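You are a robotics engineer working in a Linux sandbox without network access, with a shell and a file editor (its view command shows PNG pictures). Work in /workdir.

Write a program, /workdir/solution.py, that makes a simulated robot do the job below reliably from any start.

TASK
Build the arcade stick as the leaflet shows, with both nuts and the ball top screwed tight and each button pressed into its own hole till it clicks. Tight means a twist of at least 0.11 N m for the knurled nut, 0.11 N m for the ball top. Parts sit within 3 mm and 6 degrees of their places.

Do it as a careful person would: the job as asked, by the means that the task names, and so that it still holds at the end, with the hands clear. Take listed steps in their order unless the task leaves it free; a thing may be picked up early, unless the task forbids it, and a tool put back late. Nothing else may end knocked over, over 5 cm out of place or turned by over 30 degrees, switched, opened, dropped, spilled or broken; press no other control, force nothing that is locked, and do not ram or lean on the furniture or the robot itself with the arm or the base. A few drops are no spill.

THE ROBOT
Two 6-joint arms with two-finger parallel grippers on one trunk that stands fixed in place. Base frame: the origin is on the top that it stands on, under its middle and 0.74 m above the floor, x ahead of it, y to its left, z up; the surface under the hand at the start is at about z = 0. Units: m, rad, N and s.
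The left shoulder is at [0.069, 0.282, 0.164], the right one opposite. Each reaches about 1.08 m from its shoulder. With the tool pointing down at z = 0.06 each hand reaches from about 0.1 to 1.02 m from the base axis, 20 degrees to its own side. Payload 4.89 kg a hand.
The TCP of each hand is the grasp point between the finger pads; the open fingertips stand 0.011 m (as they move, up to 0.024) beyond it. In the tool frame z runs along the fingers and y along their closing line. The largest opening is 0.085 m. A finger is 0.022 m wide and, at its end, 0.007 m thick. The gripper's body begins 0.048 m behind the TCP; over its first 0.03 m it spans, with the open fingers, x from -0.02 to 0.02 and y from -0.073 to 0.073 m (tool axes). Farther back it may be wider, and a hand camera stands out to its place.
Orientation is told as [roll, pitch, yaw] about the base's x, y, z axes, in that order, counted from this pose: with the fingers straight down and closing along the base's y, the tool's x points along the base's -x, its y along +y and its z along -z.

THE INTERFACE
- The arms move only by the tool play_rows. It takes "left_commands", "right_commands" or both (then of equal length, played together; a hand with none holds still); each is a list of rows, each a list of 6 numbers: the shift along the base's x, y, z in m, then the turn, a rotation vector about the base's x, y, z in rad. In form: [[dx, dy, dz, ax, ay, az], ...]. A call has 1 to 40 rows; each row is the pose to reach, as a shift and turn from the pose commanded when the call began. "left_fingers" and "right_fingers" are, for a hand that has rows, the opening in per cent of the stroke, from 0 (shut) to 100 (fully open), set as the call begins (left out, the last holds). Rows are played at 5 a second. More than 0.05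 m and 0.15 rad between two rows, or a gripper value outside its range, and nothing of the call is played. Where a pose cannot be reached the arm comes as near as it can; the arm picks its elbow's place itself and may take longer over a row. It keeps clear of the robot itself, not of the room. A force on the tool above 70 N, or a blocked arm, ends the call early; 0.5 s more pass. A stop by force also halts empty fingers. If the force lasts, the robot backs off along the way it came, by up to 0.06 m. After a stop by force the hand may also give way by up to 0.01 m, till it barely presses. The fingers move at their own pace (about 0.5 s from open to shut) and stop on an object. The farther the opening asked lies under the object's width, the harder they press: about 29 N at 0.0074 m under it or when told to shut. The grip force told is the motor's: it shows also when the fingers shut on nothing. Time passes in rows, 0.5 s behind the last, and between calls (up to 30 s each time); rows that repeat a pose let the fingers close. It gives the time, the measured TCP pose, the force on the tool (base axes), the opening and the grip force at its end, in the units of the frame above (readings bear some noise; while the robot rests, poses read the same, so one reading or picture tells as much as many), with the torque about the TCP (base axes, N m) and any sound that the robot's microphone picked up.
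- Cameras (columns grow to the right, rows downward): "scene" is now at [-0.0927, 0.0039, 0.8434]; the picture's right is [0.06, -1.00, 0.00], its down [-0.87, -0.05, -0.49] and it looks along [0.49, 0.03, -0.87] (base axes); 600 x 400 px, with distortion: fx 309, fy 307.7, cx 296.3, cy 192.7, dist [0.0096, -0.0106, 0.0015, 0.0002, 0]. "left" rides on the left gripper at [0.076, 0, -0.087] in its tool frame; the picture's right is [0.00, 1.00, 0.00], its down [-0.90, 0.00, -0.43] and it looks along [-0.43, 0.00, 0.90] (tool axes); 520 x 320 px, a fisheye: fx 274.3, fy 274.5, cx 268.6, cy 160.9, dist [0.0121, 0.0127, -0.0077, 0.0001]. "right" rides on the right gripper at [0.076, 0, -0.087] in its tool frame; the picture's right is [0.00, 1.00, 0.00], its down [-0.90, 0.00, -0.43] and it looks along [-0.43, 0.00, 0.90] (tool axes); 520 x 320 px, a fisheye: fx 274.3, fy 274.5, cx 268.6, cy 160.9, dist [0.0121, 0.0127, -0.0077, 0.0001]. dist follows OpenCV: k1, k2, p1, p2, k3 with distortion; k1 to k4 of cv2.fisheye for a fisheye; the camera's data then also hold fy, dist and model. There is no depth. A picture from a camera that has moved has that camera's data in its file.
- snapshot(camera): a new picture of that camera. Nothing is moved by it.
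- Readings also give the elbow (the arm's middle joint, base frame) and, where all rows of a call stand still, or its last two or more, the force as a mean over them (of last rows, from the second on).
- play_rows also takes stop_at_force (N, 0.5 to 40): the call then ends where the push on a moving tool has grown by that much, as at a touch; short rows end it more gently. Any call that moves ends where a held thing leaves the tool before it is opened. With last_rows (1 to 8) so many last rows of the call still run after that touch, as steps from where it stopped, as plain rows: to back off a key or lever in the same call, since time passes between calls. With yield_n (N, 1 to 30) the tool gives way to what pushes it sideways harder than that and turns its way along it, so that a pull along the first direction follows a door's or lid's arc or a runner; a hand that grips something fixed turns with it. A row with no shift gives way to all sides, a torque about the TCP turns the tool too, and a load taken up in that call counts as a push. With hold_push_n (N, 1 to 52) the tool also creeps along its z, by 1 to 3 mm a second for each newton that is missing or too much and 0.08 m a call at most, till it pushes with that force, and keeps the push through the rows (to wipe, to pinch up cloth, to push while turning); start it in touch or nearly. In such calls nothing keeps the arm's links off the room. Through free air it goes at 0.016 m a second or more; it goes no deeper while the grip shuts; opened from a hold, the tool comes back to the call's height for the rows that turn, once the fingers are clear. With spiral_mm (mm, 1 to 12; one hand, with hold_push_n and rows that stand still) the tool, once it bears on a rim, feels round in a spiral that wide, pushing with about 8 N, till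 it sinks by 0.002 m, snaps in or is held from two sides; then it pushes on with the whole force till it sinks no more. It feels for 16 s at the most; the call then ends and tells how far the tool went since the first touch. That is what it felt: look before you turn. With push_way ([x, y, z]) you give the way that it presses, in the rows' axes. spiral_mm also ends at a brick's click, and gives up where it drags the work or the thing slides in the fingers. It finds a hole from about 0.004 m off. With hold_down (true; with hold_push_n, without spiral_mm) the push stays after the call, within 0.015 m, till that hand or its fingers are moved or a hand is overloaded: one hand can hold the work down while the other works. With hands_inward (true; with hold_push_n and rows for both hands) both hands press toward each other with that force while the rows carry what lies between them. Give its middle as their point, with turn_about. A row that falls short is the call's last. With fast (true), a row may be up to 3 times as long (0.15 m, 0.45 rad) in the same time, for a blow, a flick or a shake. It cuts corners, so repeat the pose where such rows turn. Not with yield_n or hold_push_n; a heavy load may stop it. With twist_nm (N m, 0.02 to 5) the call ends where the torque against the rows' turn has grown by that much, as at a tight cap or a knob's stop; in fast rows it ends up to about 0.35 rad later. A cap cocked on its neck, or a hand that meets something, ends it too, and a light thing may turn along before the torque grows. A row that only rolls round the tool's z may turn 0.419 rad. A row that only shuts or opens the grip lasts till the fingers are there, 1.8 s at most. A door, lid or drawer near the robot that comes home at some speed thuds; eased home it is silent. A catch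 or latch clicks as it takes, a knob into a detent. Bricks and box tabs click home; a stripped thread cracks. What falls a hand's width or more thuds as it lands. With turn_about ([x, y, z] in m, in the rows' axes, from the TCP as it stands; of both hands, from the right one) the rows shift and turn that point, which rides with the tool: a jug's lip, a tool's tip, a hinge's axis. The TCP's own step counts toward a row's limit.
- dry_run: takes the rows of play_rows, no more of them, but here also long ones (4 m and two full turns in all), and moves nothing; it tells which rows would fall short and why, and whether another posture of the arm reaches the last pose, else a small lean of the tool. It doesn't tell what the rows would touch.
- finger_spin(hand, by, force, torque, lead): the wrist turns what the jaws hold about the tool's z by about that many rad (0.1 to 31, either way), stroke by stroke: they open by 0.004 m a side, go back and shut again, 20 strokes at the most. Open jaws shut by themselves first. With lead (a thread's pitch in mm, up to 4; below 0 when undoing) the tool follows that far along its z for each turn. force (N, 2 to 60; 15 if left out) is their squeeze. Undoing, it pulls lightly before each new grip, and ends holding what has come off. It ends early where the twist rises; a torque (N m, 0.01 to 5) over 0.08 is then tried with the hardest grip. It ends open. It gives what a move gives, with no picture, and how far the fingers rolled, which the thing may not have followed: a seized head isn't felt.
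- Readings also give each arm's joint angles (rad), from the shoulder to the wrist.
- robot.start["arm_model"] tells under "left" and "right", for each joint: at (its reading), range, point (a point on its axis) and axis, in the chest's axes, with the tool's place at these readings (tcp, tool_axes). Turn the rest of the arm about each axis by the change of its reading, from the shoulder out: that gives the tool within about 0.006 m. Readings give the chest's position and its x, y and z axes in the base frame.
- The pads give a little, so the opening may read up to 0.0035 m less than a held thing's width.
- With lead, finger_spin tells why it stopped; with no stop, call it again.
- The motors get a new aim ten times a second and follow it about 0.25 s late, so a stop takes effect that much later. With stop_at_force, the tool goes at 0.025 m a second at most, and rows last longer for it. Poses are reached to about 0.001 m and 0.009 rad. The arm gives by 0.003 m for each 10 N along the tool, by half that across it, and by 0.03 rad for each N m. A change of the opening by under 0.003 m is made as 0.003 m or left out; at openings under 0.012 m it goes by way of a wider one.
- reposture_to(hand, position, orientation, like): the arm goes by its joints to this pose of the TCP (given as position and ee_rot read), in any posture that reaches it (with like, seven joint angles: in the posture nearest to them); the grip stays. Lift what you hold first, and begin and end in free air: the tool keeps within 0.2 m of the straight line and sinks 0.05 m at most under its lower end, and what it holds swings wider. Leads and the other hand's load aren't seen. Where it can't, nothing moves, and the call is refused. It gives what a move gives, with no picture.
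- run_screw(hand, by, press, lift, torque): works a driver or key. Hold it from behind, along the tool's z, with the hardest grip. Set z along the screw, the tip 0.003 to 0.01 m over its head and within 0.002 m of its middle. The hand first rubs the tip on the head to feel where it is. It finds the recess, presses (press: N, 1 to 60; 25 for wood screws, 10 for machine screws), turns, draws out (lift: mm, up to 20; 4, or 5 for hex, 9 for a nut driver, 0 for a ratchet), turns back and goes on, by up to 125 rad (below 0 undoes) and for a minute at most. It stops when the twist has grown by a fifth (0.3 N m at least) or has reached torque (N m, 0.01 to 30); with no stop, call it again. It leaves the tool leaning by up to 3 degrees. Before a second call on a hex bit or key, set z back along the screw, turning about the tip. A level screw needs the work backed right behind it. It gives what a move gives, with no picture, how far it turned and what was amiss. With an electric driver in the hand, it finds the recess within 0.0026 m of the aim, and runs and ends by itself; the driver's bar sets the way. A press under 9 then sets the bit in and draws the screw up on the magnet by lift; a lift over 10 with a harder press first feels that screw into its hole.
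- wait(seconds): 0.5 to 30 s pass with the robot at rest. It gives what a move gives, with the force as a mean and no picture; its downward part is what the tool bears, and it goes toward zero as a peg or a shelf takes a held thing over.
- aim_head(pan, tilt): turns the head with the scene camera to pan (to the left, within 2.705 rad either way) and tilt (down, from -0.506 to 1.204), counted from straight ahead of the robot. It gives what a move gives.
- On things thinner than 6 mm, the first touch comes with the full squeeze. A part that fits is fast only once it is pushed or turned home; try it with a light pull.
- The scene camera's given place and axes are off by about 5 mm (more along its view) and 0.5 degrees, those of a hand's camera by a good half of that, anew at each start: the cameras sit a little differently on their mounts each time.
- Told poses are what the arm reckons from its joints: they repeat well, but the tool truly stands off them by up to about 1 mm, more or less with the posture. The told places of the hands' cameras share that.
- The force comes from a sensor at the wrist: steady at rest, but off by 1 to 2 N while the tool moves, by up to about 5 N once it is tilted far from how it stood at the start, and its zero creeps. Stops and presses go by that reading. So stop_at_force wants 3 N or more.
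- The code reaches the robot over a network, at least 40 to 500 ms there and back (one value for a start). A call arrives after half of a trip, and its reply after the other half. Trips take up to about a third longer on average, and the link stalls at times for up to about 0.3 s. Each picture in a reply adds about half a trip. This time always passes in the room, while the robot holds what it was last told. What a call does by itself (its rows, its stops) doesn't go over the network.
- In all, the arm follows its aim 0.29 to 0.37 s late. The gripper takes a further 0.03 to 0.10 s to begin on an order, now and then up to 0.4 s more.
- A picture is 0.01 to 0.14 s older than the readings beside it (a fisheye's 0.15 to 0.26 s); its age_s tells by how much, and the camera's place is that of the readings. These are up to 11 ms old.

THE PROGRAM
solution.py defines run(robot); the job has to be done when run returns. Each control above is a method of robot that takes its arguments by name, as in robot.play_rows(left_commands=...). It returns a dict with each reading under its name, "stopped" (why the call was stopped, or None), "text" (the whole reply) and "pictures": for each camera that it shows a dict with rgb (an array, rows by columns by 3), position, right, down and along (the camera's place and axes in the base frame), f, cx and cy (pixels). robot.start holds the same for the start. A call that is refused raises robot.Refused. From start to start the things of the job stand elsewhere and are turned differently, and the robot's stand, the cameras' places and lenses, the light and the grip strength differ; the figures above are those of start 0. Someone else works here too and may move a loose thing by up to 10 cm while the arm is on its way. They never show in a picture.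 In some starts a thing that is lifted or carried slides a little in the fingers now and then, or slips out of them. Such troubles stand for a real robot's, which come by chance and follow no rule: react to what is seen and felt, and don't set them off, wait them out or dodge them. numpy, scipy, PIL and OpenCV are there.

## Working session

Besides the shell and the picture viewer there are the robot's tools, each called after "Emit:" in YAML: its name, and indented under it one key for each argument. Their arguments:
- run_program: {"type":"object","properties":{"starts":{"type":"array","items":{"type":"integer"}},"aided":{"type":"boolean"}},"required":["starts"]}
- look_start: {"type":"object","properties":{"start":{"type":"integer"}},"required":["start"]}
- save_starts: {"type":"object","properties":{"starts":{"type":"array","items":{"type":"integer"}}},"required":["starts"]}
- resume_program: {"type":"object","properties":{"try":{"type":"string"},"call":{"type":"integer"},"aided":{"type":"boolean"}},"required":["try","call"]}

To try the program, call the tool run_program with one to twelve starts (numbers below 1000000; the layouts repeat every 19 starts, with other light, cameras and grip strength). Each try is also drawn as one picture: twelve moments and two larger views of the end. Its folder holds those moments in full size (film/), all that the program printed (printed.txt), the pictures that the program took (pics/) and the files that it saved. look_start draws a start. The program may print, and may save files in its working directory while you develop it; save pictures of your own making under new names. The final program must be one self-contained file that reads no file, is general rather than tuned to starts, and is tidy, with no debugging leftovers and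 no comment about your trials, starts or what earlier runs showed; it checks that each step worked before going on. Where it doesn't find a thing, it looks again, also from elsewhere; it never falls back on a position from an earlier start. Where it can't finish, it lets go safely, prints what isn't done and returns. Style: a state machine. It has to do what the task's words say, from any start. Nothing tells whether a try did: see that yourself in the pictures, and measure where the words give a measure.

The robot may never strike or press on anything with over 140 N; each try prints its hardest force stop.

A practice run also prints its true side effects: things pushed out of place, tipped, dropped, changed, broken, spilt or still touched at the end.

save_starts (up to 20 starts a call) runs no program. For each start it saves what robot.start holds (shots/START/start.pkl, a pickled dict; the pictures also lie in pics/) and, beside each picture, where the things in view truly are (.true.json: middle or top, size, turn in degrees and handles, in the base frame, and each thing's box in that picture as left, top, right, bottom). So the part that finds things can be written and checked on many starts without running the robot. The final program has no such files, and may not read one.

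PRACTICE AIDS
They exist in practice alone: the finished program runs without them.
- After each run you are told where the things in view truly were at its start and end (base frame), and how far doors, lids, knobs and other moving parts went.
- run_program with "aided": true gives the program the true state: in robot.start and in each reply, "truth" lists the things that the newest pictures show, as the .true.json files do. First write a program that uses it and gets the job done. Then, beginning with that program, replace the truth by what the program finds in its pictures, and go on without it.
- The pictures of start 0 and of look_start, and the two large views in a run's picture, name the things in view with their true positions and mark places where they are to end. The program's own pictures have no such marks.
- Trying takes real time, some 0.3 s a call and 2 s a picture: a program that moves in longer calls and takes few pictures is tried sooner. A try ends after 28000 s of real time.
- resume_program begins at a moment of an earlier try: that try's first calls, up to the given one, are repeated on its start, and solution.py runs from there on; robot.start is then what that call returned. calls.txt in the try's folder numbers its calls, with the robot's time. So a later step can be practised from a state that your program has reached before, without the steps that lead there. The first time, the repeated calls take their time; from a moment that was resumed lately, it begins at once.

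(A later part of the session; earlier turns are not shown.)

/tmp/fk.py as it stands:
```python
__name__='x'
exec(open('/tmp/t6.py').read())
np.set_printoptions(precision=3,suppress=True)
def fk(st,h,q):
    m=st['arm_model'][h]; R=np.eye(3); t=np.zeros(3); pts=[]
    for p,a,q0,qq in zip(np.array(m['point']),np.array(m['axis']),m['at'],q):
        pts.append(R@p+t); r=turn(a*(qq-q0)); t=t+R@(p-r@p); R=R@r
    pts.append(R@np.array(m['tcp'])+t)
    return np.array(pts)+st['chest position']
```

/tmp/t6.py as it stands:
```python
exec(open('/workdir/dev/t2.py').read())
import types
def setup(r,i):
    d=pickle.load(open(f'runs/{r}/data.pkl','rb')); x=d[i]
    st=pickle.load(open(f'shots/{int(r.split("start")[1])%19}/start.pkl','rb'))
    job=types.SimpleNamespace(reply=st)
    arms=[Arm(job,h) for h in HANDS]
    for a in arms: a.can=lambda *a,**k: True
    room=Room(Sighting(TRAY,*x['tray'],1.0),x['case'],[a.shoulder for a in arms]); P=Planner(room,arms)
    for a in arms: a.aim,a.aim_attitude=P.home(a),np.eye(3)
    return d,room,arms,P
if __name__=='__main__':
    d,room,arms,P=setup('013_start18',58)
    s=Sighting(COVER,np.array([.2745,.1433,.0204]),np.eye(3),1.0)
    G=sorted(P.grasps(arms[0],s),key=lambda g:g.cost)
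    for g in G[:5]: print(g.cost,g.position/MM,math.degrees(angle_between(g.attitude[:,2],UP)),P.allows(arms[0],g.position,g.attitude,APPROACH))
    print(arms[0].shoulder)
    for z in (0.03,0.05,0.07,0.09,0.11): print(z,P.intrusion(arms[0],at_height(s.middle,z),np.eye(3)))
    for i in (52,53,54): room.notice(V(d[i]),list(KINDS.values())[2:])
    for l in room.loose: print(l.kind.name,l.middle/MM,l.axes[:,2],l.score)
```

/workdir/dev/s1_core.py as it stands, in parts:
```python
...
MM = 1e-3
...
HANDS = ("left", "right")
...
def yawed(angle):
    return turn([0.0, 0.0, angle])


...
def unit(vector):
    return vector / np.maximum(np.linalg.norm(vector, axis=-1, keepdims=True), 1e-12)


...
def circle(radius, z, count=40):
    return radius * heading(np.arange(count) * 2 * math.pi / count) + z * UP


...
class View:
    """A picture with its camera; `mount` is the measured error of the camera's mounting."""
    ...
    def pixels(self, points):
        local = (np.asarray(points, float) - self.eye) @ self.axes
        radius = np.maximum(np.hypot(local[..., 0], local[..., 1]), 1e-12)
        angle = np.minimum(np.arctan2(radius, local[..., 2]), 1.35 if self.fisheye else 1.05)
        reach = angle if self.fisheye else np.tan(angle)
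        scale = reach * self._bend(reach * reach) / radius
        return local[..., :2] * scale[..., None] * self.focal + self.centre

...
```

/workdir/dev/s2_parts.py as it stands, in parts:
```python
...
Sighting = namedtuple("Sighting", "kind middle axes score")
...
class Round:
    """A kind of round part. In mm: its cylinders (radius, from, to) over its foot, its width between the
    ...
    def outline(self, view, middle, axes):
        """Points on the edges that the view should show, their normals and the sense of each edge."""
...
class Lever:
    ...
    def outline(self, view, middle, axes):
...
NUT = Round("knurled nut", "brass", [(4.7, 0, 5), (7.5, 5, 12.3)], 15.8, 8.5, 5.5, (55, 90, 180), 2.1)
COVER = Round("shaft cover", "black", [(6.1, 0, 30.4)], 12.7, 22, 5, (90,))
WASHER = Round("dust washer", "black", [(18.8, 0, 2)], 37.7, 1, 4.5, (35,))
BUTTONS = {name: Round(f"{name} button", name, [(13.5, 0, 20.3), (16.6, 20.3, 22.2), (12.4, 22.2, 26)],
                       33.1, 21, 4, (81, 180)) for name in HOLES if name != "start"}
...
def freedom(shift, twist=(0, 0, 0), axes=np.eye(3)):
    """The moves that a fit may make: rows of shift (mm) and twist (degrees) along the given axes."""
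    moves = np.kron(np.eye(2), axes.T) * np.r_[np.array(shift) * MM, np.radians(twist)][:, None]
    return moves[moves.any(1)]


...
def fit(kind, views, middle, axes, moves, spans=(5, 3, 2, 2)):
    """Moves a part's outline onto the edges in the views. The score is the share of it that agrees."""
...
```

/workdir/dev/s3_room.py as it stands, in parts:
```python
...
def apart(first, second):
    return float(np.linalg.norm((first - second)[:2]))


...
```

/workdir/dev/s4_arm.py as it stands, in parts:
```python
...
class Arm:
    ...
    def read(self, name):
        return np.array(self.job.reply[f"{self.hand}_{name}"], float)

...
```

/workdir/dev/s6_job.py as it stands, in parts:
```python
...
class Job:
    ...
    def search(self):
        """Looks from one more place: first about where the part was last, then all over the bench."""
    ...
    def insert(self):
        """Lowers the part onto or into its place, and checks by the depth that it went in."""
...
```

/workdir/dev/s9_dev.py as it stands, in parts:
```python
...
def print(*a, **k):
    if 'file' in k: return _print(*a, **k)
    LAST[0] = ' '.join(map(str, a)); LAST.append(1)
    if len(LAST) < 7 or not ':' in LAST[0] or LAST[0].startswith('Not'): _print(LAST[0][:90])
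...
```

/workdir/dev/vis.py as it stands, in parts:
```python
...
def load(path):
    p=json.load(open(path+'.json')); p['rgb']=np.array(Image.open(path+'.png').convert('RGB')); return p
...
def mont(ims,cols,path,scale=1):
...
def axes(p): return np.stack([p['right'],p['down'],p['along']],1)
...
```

View /tmp/a.png

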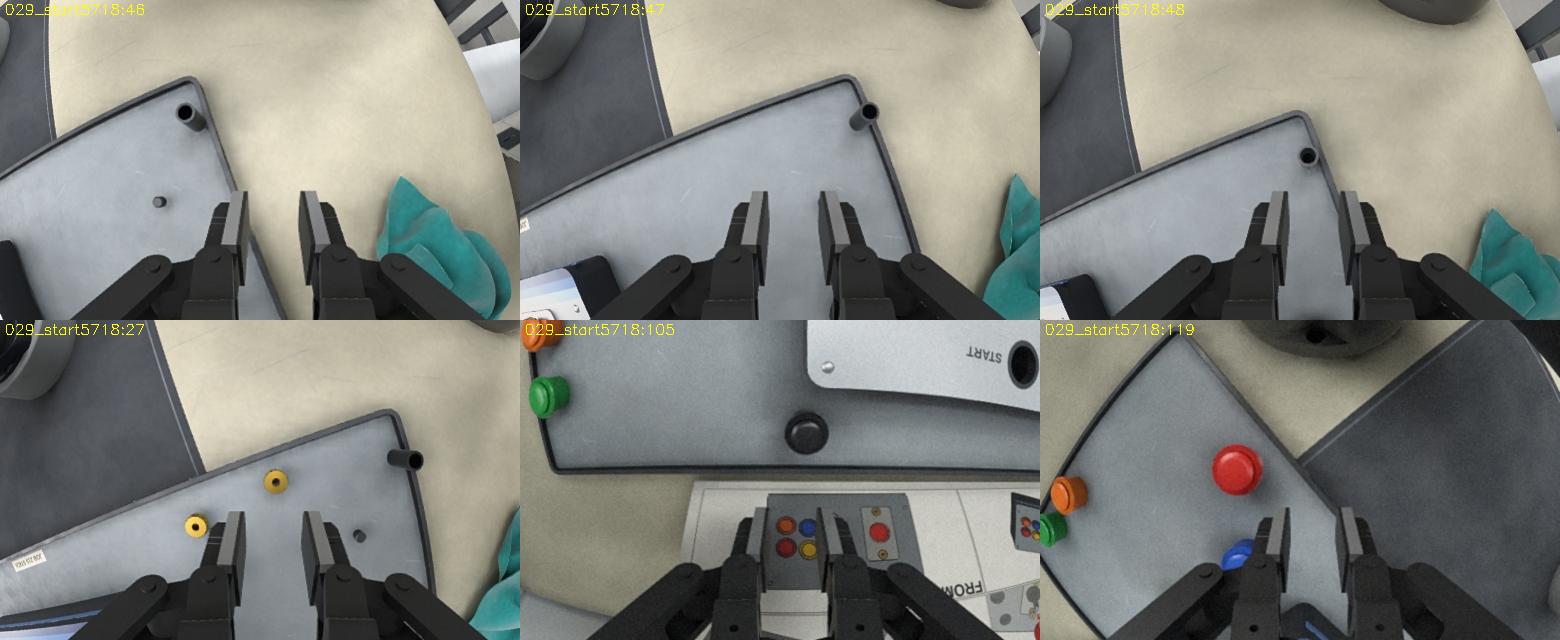

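```bash
cd /workdir; cat >> /tmp/fk.py <<'E'
def zoom(v,seen,n=260,half=28,txt=''):
    p=v.pixels(seen.middle); k=2*half
    im=cv2.resize(cv2.getRectSubPix(v.picture['rgb'],(k,k),tuple(map(float,p))),(n,n),interpolation=cv2.INTER_CUBIC)
    pts=seen.kind.outline(v,seen.middle,seen.axes)[0]
    for q in (v.pixels(pts)-p)*n/k+n/2: cv2.circle(im,tuple(map(int,q)),1,(255,0,0),-1)
    cv2.putText(im,txt,(2,12),0,0.4,(255,255,0),1); return im
E
cat > /tmp/q.py <<'E'
exec(open('/tmp/fk.py').read())
d,room,arms,P=setup('029_start5718',46)
views=[V(d[i]) for i in (45,46,47)]
s=fit(COVER,views,np.array([.206,.249,.0204]),np.eye(3),freedom((5,5,0)),(7,4,2,2))
ims=[zoom(v,s) for v in views]
s=fit(COVER,views,np.array([.206,.249,.0204]),np.eye(3),freedom((5,5,5)),(7,4,2,2)); print(s.middle*1000,s.score)
ims+=[zoom(v,s) for v in views]
for idx,m in (((24,25,26),[.1905,.161,.0114]),((27,28,29),[.2002,.1001,.0114]),((31,32,33),[.3515,.1076,.0114])):
    vs=[V(d[i]) for i in idx]
    for fz in (0,5):
        s=fit(NUT,vs,np.array(m),np.eye(3),freedom((5,5,fz)),(7,4,2,2)); print(s.middle*1000,s.score)
mont(ims,6,'/tmp/a.png')
E
python3 /tmp/q.py; grep -h calibrate runs/029*/log.txt | cut -c1-110
```

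```text
[206.366 247.634  17.909] 0.38641304652791436
[190.5   161.049  11.4  ] 0.6107836223662706
[190.372 161.005  12.476] 0.6317391551716447
[200.206 100.064  11.4  ] 0.6438860441448552
[200.106 100.085  12.538] 0.6758594287365058
[351.52  107.626  11.4  ] 0.6433660829856485
[351.37  107.741  11.89 ] 0.65385176806181
16 t25 p4 c4 calibrate mount [-2.9 -0.9  2.6 -0.3  1.4  1.6] case [  362.7    -0.2    53.  -1581.1]
47 t76 p13 c4 calibrate mount [-1.9  3.3 -0.7  0.6  0.8 -1.6] case [  361.9     0.1    53.  -1578.7]
16 t25 p4 c4 calibrate mount [-0.4 -1.4  0.9 -4.6  5.1 -8. ] case [  369.3    48.5    53.  -1564.9]
45 t72 p13 c4 calibrate mount [-1.7  2.9 -0.9  0.9  1.6 -7.1] case [  369.9    50.3    53.  -1563.6]
16 t30 p4 c5 calibrate mount [-2.3  1.   4.2 -3.3  6.1 -7.7] case [  319.4     0.7    53.  -1557.8]
45 t88 p13 c4 calibrate mount [ 1.6 -0.9  3.7  6.6  2.7 -4.5] case [  320.3    -0.1    53.  -1564.8]
16 t25 p4 c4 calibrate mount [-1.7  2.9 -1.4 -3.3  1.3 -4.3] case [  359.5    20.2    53.  -3126.1]
45 t74 p13 c4 calibrate mount [ 0.9 -2.8 -3.5  3.4  8.2 -0.7] case [  358.7    19.8    53.  -3132.1]
16 t28 p4 c5 calibrate mount [ -1.5   3.6  -3.3  -2.9   6.9 -19.2] case [  363.2   -98.9    53.  -3067.8]
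45 t82 p13 c4 calibrate mount [ 0.9  2.5 -2.3  6.   5.7 -8.9] case [  361.9   -97.4    53.  -3075.6]
16 t25 p4 c5 calibrate mount [ 0.7 -4.6 -3.3 -2.4  4.4  0.9] case [  370.9    -0.     53.  -1574.7]
45 t72 p13 c4 calibrate mount [-4.5 -3.7  5.5 -2.1 -4.6 -4.8] case [  370.      0.5    53.  -1565.9]
16 t25 p4 c5 calibrate mount [-1.  -0.9 -4.1 -2.1 -1.8 -4.3] case [  369.3   -99.7    53.  -1567.7]
45 t72 p13 c4 calibrate mount [-1.   3.1 -1.2  4.3  5.6 -7.2] case [  369.8  -100.2    53.  -1559.9]
16 t25 p4 c4 calibrate mount [ 0.   1.9 -1.1  1.9 -1.5 -1.3] case [  370.3    -0.4    53.  -1574.8]
45 t73 p13 c4 calibrate mount [ -3.3  -0.8  -4.2  -1.5 -11.    9.1] case [  370.2    -0.6    53.  -1583.5]
16 t31 p4 c5 calibrate mount [ 3.5  4.7 -0.9 -3.6  5.1 -3.5] case [375.2 -21.2  53.  147.9]
45 t89 p13 c4 calibrate mount [-0.6  0.6 -1.8  0.2  5.2 -4.2] case [374.8 -22.5  53.  147.7]
16 t25 p4 c5 calibrate mount [ 3.3 -3.2 -3.   4.1 -5.  14.3] case [  369.6   -49.7    53.  -1582.9]
45 t72 p13 c4 calibrate mount [-1.1  1.1 -0.4 -0.2 -5.3  8.1] case [  370.    -50.4    53.  -1578.2]
16 t29 p4 c5 calibrate mount [-2.   3.1  3.5  2.1  1.   2.9] case [  369.8   -49.8    53.  -1576.9]
45 t84 p13 c4 calibrate mount [-0.9 -0.4  1.1  2.1  3.8  2.3] case [  369.4   -50.     53.  -1570.8]
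16 t28 p4 c5 calibrate mount [-2.6  0.6 -3.8  0.5  2.1 -8. ] case [  320.3   -99.     53.  -1565. ]
45 t78 p13 c4 calibrate mount [-2.9  0.7  6.9  1.7  2.4 -5.9] case [  319.6  -100.7    53.  -1561.4]
```

View /tmp/a.png

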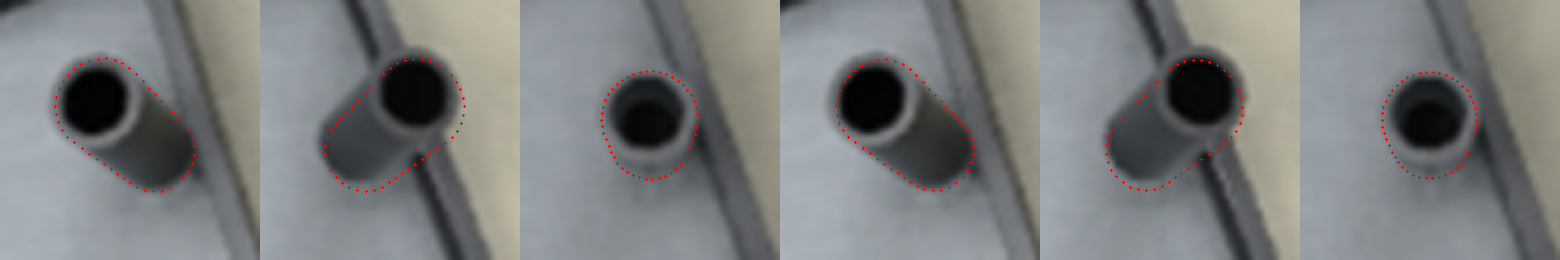

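```bash
cd /workdir; cat > /tmp/collect.py <<'E'
exec(open('/tmp/fk.py').read())
import re
out=[]
for f in sorted(glob.glob('runs/0[12]*/log.txt')):
    r=f.split('/')[1]
    if r[:3]<'017' or r[:3] in('025','027','028'): continue
    try: d=pickle.load(open(f'runs/{r}/data.pkl','rb'))
    except Exception: continue
    L=[l for l in open(f) if not l.startswith(' ')]
    for k,l in enumerate(L):
        m=re.search(r' p(\d+) (?:c\d+ )?(find|refuted) (shaft cover|start button|dust washer|white button|knurled nut) \[(.*?)\] ax \[(.*?)\] s([\d.]+)',l)
        if not m: continue
        i=int(m[1]); idx=[]
        for j in range(i-1,max(i-4,-1),-1):
            if d[j]['tag']=='find' and d[j]['hand']==d[i-1]['hand'] and np.allclose(d[j]['att'],d[i-1]['att'],atol=.03) and np.linalg.norm(d[j]['pos']-d[i-1]['pos'])<.12: idx.insert(0,j)
            else: break
        if not idx: continue
        nxt=L[k+1] if k+1<len(L) else ''
        lab='refuted' if m[2]=='refuted' else 'true' if ' pick w ' in nxt else 'empty' if 'closed to' in nxt else 'other'
        out.append(dict(r=r,i=i,kind=m[3],lab=lab,m=np.array(m[4].split(),float)*MM,ax=unit(np.array(m[5].split(),float)),s=float(m[6]),x=[{k:d[j][k] for k in ('pic','pos','att','w','mount','case','tray','hand','held','left')} for j in idx]))
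import collections; print(collections.Counter((o['kind'],o['lab']) for o in out))
for o in out:
    for x in o['x']: x['pic']=dict(x['pic'],rgb=np.asarray(x['pic']['rgb'],np.uint8))
for k in {o['kind'] for o in out}: pickle.dump([o for o in out if o['kind']==k],open('/tmp/ex_%s.pkl'%k.split()[0],'wb'))
for k in sorted({o['kind'] for o in out}): print(k,np.round(np.percentile([o['s'] for o in out if o['kind']==k and o['lab']=='true' and o['ax'][2]>.95],[0,2,5,10,25,50]),2))
E
python3 /tmp/collect.py
```

```text
Counter({('knurled nut', 'true'): 174, ('shaft cover', 'true'): 113, ('start button', 'true'): 92, ('white button', 'true'): 90, ('dust washer', 'true'): 71, ('dust washer', 'empty'): 30, ('white button', 'refuted'): 24, ('shaft cover', 'empty'): 20, ('shaft cover', 'refuted'): 17, ('dust washer', 'refuted'): 13, ('knurled nut', 'refuted'): 11, ('start button', 'refuted'): 11, ('white button', 'other'): 10, ('shaft cover', 'other'): 10, ('knurled nut', 'other'): 7, ('knurled nut', 'empty'): 3, ('white button', 'empty'): 3, ('start button', 'other'): 1})
dust washer [0.46 0.55 0.63 0.72 0.78 0.87]
knurled nut [0.45 0.5  0.52 0.57 0.64 0.7 ]
shaft cover [0.45 0.5  0.54 0.6  0.68 0.78]
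start button [0.5  0.58 0.61 0.65 0.71 0.81]
white button [0.44 0.46 0.49 0.55 0.61 0.68]
```

```bash
cd /workdir; cat > /tmp/q.py <<'E'
exec(open('/tmp/fk.py').read())
E=pickle.load(open('/tmp/ex_shaft.pkl','rb'))
T=[o for o in E if o['lab']=='true' and o['ax'][2]>.95]
T.sort(key=lambda o:o['s'])
sel=T[:10]+T[10::9]
ims=[]
for o in sel[:20]:
    s=Sighting(COVER,o['m'],np.eye(3),0)
    for x in (o['x'][0],o['x'][-1]): ims.append(zoom(V(x),s,150,26,'%s %.2f'%(o['r'][:3]+'_'+o['r'][9:],o['s'])))
mont(ims,10,'/tmp/a.png')
E
python3 /tmp/q.py
```

```text
(no output)
```

View /tmp/a.png

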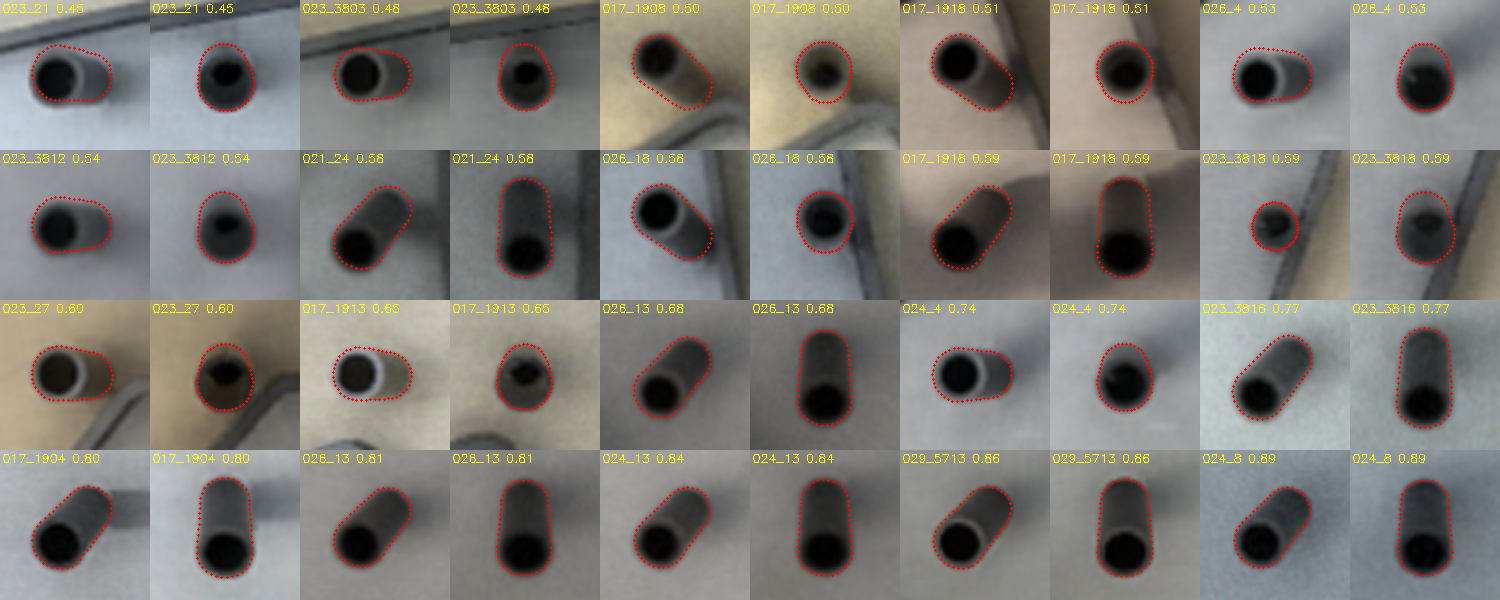

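```bash
cd /workdir; cat > /tmp/q.py <<'E'
exec(open('/tmp/fk.py').read())
E=pickle.load(open('/tmp/ex_shaft.pkl','rb'))
orig=Round.outline
def make(sign):
    def outline(self,view,middle,axes):
        p,n,s=orig(self,view,middle,axes)
        if self is COVER: s[48:]=sign
        return p,n,s
    return outline
rng=np.random.default_rng(0)
T=[o for o in E if o['lab']=='true' and o['ax'][2]>.95 or (o['r'],o['i'])==('029_start5718',48)]
for o in E: o['v']=[V(x) for x in o['x']]; o['n']=rng.normal(0,1.2*MM,3)*[1,1,0]
for bore,sign in ((0,1),(4.4,1),(4.6,1),(4.8,1),(5.0,1),(4.6,0)):
    COVER.bore=bore*MM; Round.outline=make(sign)
    R=[]
    for o in T:
        m=o['m'].copy()
        if o['lab']!='true': m=np.array([.206,.249,.0204])
        a=fit(COVER,o['v'],m+o['n'],np.eye(3),freedom((5,5,0)),(7,4,2,2)); b=fit(COVER,o['v'],m-o['n'],np.eye(3),freedom((5,5,0)),(7,4,2,2))
        R.append((min(a.score,b.score),apart(a.middle,b.middle)/MM,apart(a.middle,m)/MM))
        if o['lab']!='true': print('   5718',a.middle/MM,a.score)
    R=np.array(R); print(bore,sign,'score',np.percentile(R[:,0],[0,2,5,10,25,50]),'spread',np.percentile(R[:,1],[50,90,100]),'shift',np.percentile(R[:,2],[50,90,100]))
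E
python3 /tmp/q.py
```

```text
   5718 [206.786 247.8    20.4  ] 0.37494535793070694
0 1 score [0.372 0.475 0.531 0.593 0.673 0.78 ] spread [0.003 0.008 0.038] shift [0.043 0.059 1.435]
   5718 [206.009 247.383  20.4  ] 0.434923413642178
4.4 1 score [0.341 0.446 0.465 0.503 0.589 0.665] spread [0.002 0.008 0.025] shift [0.065 0.175 1.617]
   5718 [206.039 247.39   20.4  ] 0.44387201799794307
4.6 1 score [0.354 0.448 0.476 0.514 0.598 0.675] spread [0.002 0.008 0.015] shift [0.092 0.208 1.611]
   5718 [206.03 247.44  20.4 ] 0.4324822525712619
4.8 1 score [0.349 0.453 0.482 0.515 0.588 0.668] spread [0.003 0.009 0.016] shift [0.121 0.245 1.56 ]
   5718 [206.096 247.501  20.4  ] 0.40759908599723194
5.0 1 score [0.356 0.458 0.491 0.526 0.574 0.655] spread [0.003 0.015 0.027] shift [0.15  0.264 1.502]
   5718 [206.039 247.39   20.4  ] 0.44387201799794296
4.6 0 score [0.354 0.45  0.476 0.515 0.597 0.676] spread [0.002 0.006 0.014] shift [0.093 0.206 1.611]
```

```bash
cd /workdir; cat > /tmp/q.py <<'E'
exec(open('/tmp/fk.py').read())
rows=[]
for f,kind in (('shaft',COVER),('knurled',NUT),('start',BUTTONS['start']),('dust',WASHER)):
    for o in pickle.load(open(f'/tmp/ex_{f}.pkl','rb')):
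        if not (o['lab']=='true' and o['ax'][2]>.95 and len(o['x'])==3 or (o['r'],o['i'])==('029_start5718',48)): continue
        m=o['m'] if o['lab']=='true' else np.array([.206,.249,.0204])
        att=o['x'][2]['att']; r=[]; sc=[]
        for x in o['x']:
            v=V(x); s=fit(kind,[v],m,np.eye(3),freedom((5,5,0)),(4,3,2,2)); r.append((s.middle-m)/MM@yawed(math.atan2(att[1,0],att[0,0]))); sc.append(s.score)
        r=np.array(r); rows.append((math.degrees(math.acos(min(1,att[2,2]))),*r[:,1],*r[:,0],o['s'],np.mean(sc),o['r'],f,[x['pic'].get('age_s') for x in o['x']],o['x'][0]['mount'][2]/MM))
A=np.array([r[:9] for r in rows])
for name,sel in (('plumb',A[:,0]<5),('tilted',A[:,0]>5)):
    print(name,sel.sum(),'y mean',A[sel,1:4].mean(0),'sd',A[sel,1:4].std(0),'x mean',A[sel,4:7].mean(0),'sd',A[sel,4:7].std(0),'joint',np.percentile(A[sel,7],[0,5,50]),'single',np.percentile(A[sel,8],[0,5,50]))
for r in sorted(rows,key=lambda r:-np.abs(r[1:7]).max())[:14]: print(np.array(r[:9]).round(2),*r[9:12],round(r[12],1))
E
python3 /tmp/q.py
```

```text
plumb 310 y mean [-0.067 -0.054  0.017] sd [0.289 0.234 0.137] x mean [ 0.175 -0.195 -0.016] sd [0.401 0.369 0.119] joint [0.45 0.58 0.77] single [0.591 0.701 0.87 ]
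tilted 79 y mean [ 0.145 -0.038  0.025] sd [0.586 0.322 0.136] x mean [ 0.173 -0.194  0.073] sd [0.467 0.325 0.205] joint [0.45 0.5  0.72] single [0.541 0.609 0.797]
[17.02  1.84 -0.04 -0.04 -0.01  0.05 -0.1   0.74  0.74] 024_start4 shaft [0.198, 0.199, 0.183] -2.2
[30.14 -0.27 -1.75 -0.03  1.68 -0.34  1.22  0.64  0.54] 029_start5718 shaft [0.175, 0.174, 0.183] 6.9
[16.9   1.67  0.08 -0.23 -0.42  0.14  0.1   0.63  0.73] 020_start2 shaft [0.191, 0.187, 0.199] -3.0
[ 0.26 -0.61 -0.43 -0.02  1.35 -1.56  0.01  0.45  0.85] 023_start21 knurled [0.243, 0.22, 0.219] 3.2
[17.02 -0.31 -0.21  0.15  1.55 -0.93  0.1   0.45  0.77] 023_start21 shaft [0.231, 0.226, 0.225] 3.2
[ 0.16 -0.66 -0.54  0.13  1.19 -1.51 -0.04  0.46  0.91] 023_start21 dust [0.22, 0.228, 0.244] 3.2
[16.79  1.45 -0.07 -0.17  0.11 -0.35  0.18  0.6   0.64] 023_start27 shaft [0.173, 0.179, 0.176] 1.9
[17.07  1.43 -0.39  0.08  1.08 -0.53  0.23  0.53  0.77] 026_start4 shaft [0.174, 0.183, 0.19] -2.3
[ 0.13 -0.76 -0.32  0.12  1.26 -1.41  0.    0.49  0.88] 023_start21 knurled [0.23, 0.226, 0.225] 3.2
[16.9   1.32 -0.23  0.07  0.55 -0.25  0.14  0.65  0.76] 017_start1904 shaft [0.213, 0.208, 0.197] 3.0
[ 0.16  1.26 -0.18  0.03 -1.19  0.19 -0.16  0.74  0.77] 024_start4 shaft [0.192, 0.169, 0.187] -2.2
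[ 0.16 -0.87 -0.4   0.22  1.25 -0.83  0.06  0.52  0.91] 023_start3818 dust [0.215, 0.198, 0.224] 2.6
[16.79  1.25 -0.06 -0.28  0.01 -0.01  0.1   0.68  0.7 ] 017_start1915 shaft [0.197, 0.179, 0.197] 1.1
[ 0.11 -0.78 -0.75 -0.09  1.22 -0.99  0.02  0.61  0.9 ] 023_start21 shaft [0.239, 0.234, 0.22] 3.2
```

```bash
cd /workdir; cat > /tmp/q.py <<'E'
exec(open('/tmp/fk.py').read())
import collections
G=collections.defaultdict(list)
for f,kind in (('shaft',COVER),('knurled',NUT),('start',BUTTONS['start']),('dust',WASHER),('white',BUTTONS['white'])):
    for o in pickle.load(open(f'/tmp/ex_{f}.pkl','rb')):
        if not (o['lab']=='true' and o['ax'][2]>.95 and len(o['x'])==3): continue
        m=o['m']; att=o['x'][2]['att']; r=[]
        if att[2,2]<.99 or abs((o['x'][0]['pos']-o['x'][1]['pos'])@att[:,1]-.1)>.003: continue
        for x in o['x'][:2]:
            v=V(x); s=fit(kind,[v],m,np.eye(3),freedom((5,5,0)),(4,3,2,2)); r.append((s.middle-m)/MM@att)
        x=o['x'][0]; myaw=(View(x['pic']).axes@x['mount'][3:])[2]
        G[o['r'],x['hand']].append(((r[0][0]-r[1][0])*10,(r[0][1]-r[1][1]),myaw*1000,x['mount'][2]/MM))
A=np.array([np.r_[np.mean(v,0),np.std(v,0)[:2]] for k,v in G.items() if len(v)>=2])
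print(len(A),'resid yaw mrad mean/sd',A[:,0].mean(),A[:,0].std(),'within',A[:,4].mean(),' mount yaw mean/sd',A[:,2].mean(),A[:,2].std(),'corr',np.corrcoef(A[:,0],A[:,2])[0,1],np.polyfit(A[:,2],A[:,0],1))
print('scale resid',A[:,1].mean(),A[:,1].std(),'within',A[:,5].mean(),np.corrcoef(A[:,1],A[:,3])[0,1], 'mount z sd',A[:,3].std())
for h in HANDS:
    B=np.array([np.mean(v,0) for k,v in G.items() if len(v)>=2 and k[1]==h]); print(h,len(B),B.mean(0),B.std(0),np.polyfit(B[:,2],B[:,0],1))
E
python3 /tmp/q.py; grep calibrate runs/023_start21/log.txt
```

```text
96 resid yaw mrad mean/sd 4.4252612444529245 7.405475601207396 within 1.499236431461157  mount yaw mean/sd 3.789944412067909 7.3737009171255465 corr 0.8532445821530701 [0.857 1.178]
scale resid 0.030937197333211625 0.27165722435142037 within 0.23785663348966682 0.04374135008192683 mount z sd 3.2054721195830584
left 58 [ 4.117 -0.072  4.096 -0.508] [7.142 0.239 6.988 3.147] [0.836 0.691]
right 38 [ 4.896  0.188  3.322 -0.035] [7.767 0.242 7.904 3.271] [0.892 1.932]
18 t31 p4 c3 calibrate mount [ 0.9  1.2 -1.4 -4.7  0.6  6. ] case [  319.9     0.2    53.  -1566.8]
47 t75 p13 c3 calibrate mount [ -3.    3.6   3.2   2.   12.2 -22. ] case [  319.4    -0.1    53.  -1547.8]
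```

```bash
cd /workdir; wc -l dev/s*.py; ls runs | tail -15
```

```text
   298 dev/s1_core.py
   265 dev/s2_parts.py
   268 dev/s3_room.py
   237 dev/s4_arm.py
   207 dev/s5_plan.py
   598 dev/s6_job.py
    97 dev/s9_dev.py
  1970 total
026_start7
027_start15
028_start7
029_start5700
029_start5701
029_start5702
029_start5703
029_start5704
029_start5707
029_start5709
029_start5711
029_start5713
029_start5715
029_start5717
029_start5718
```

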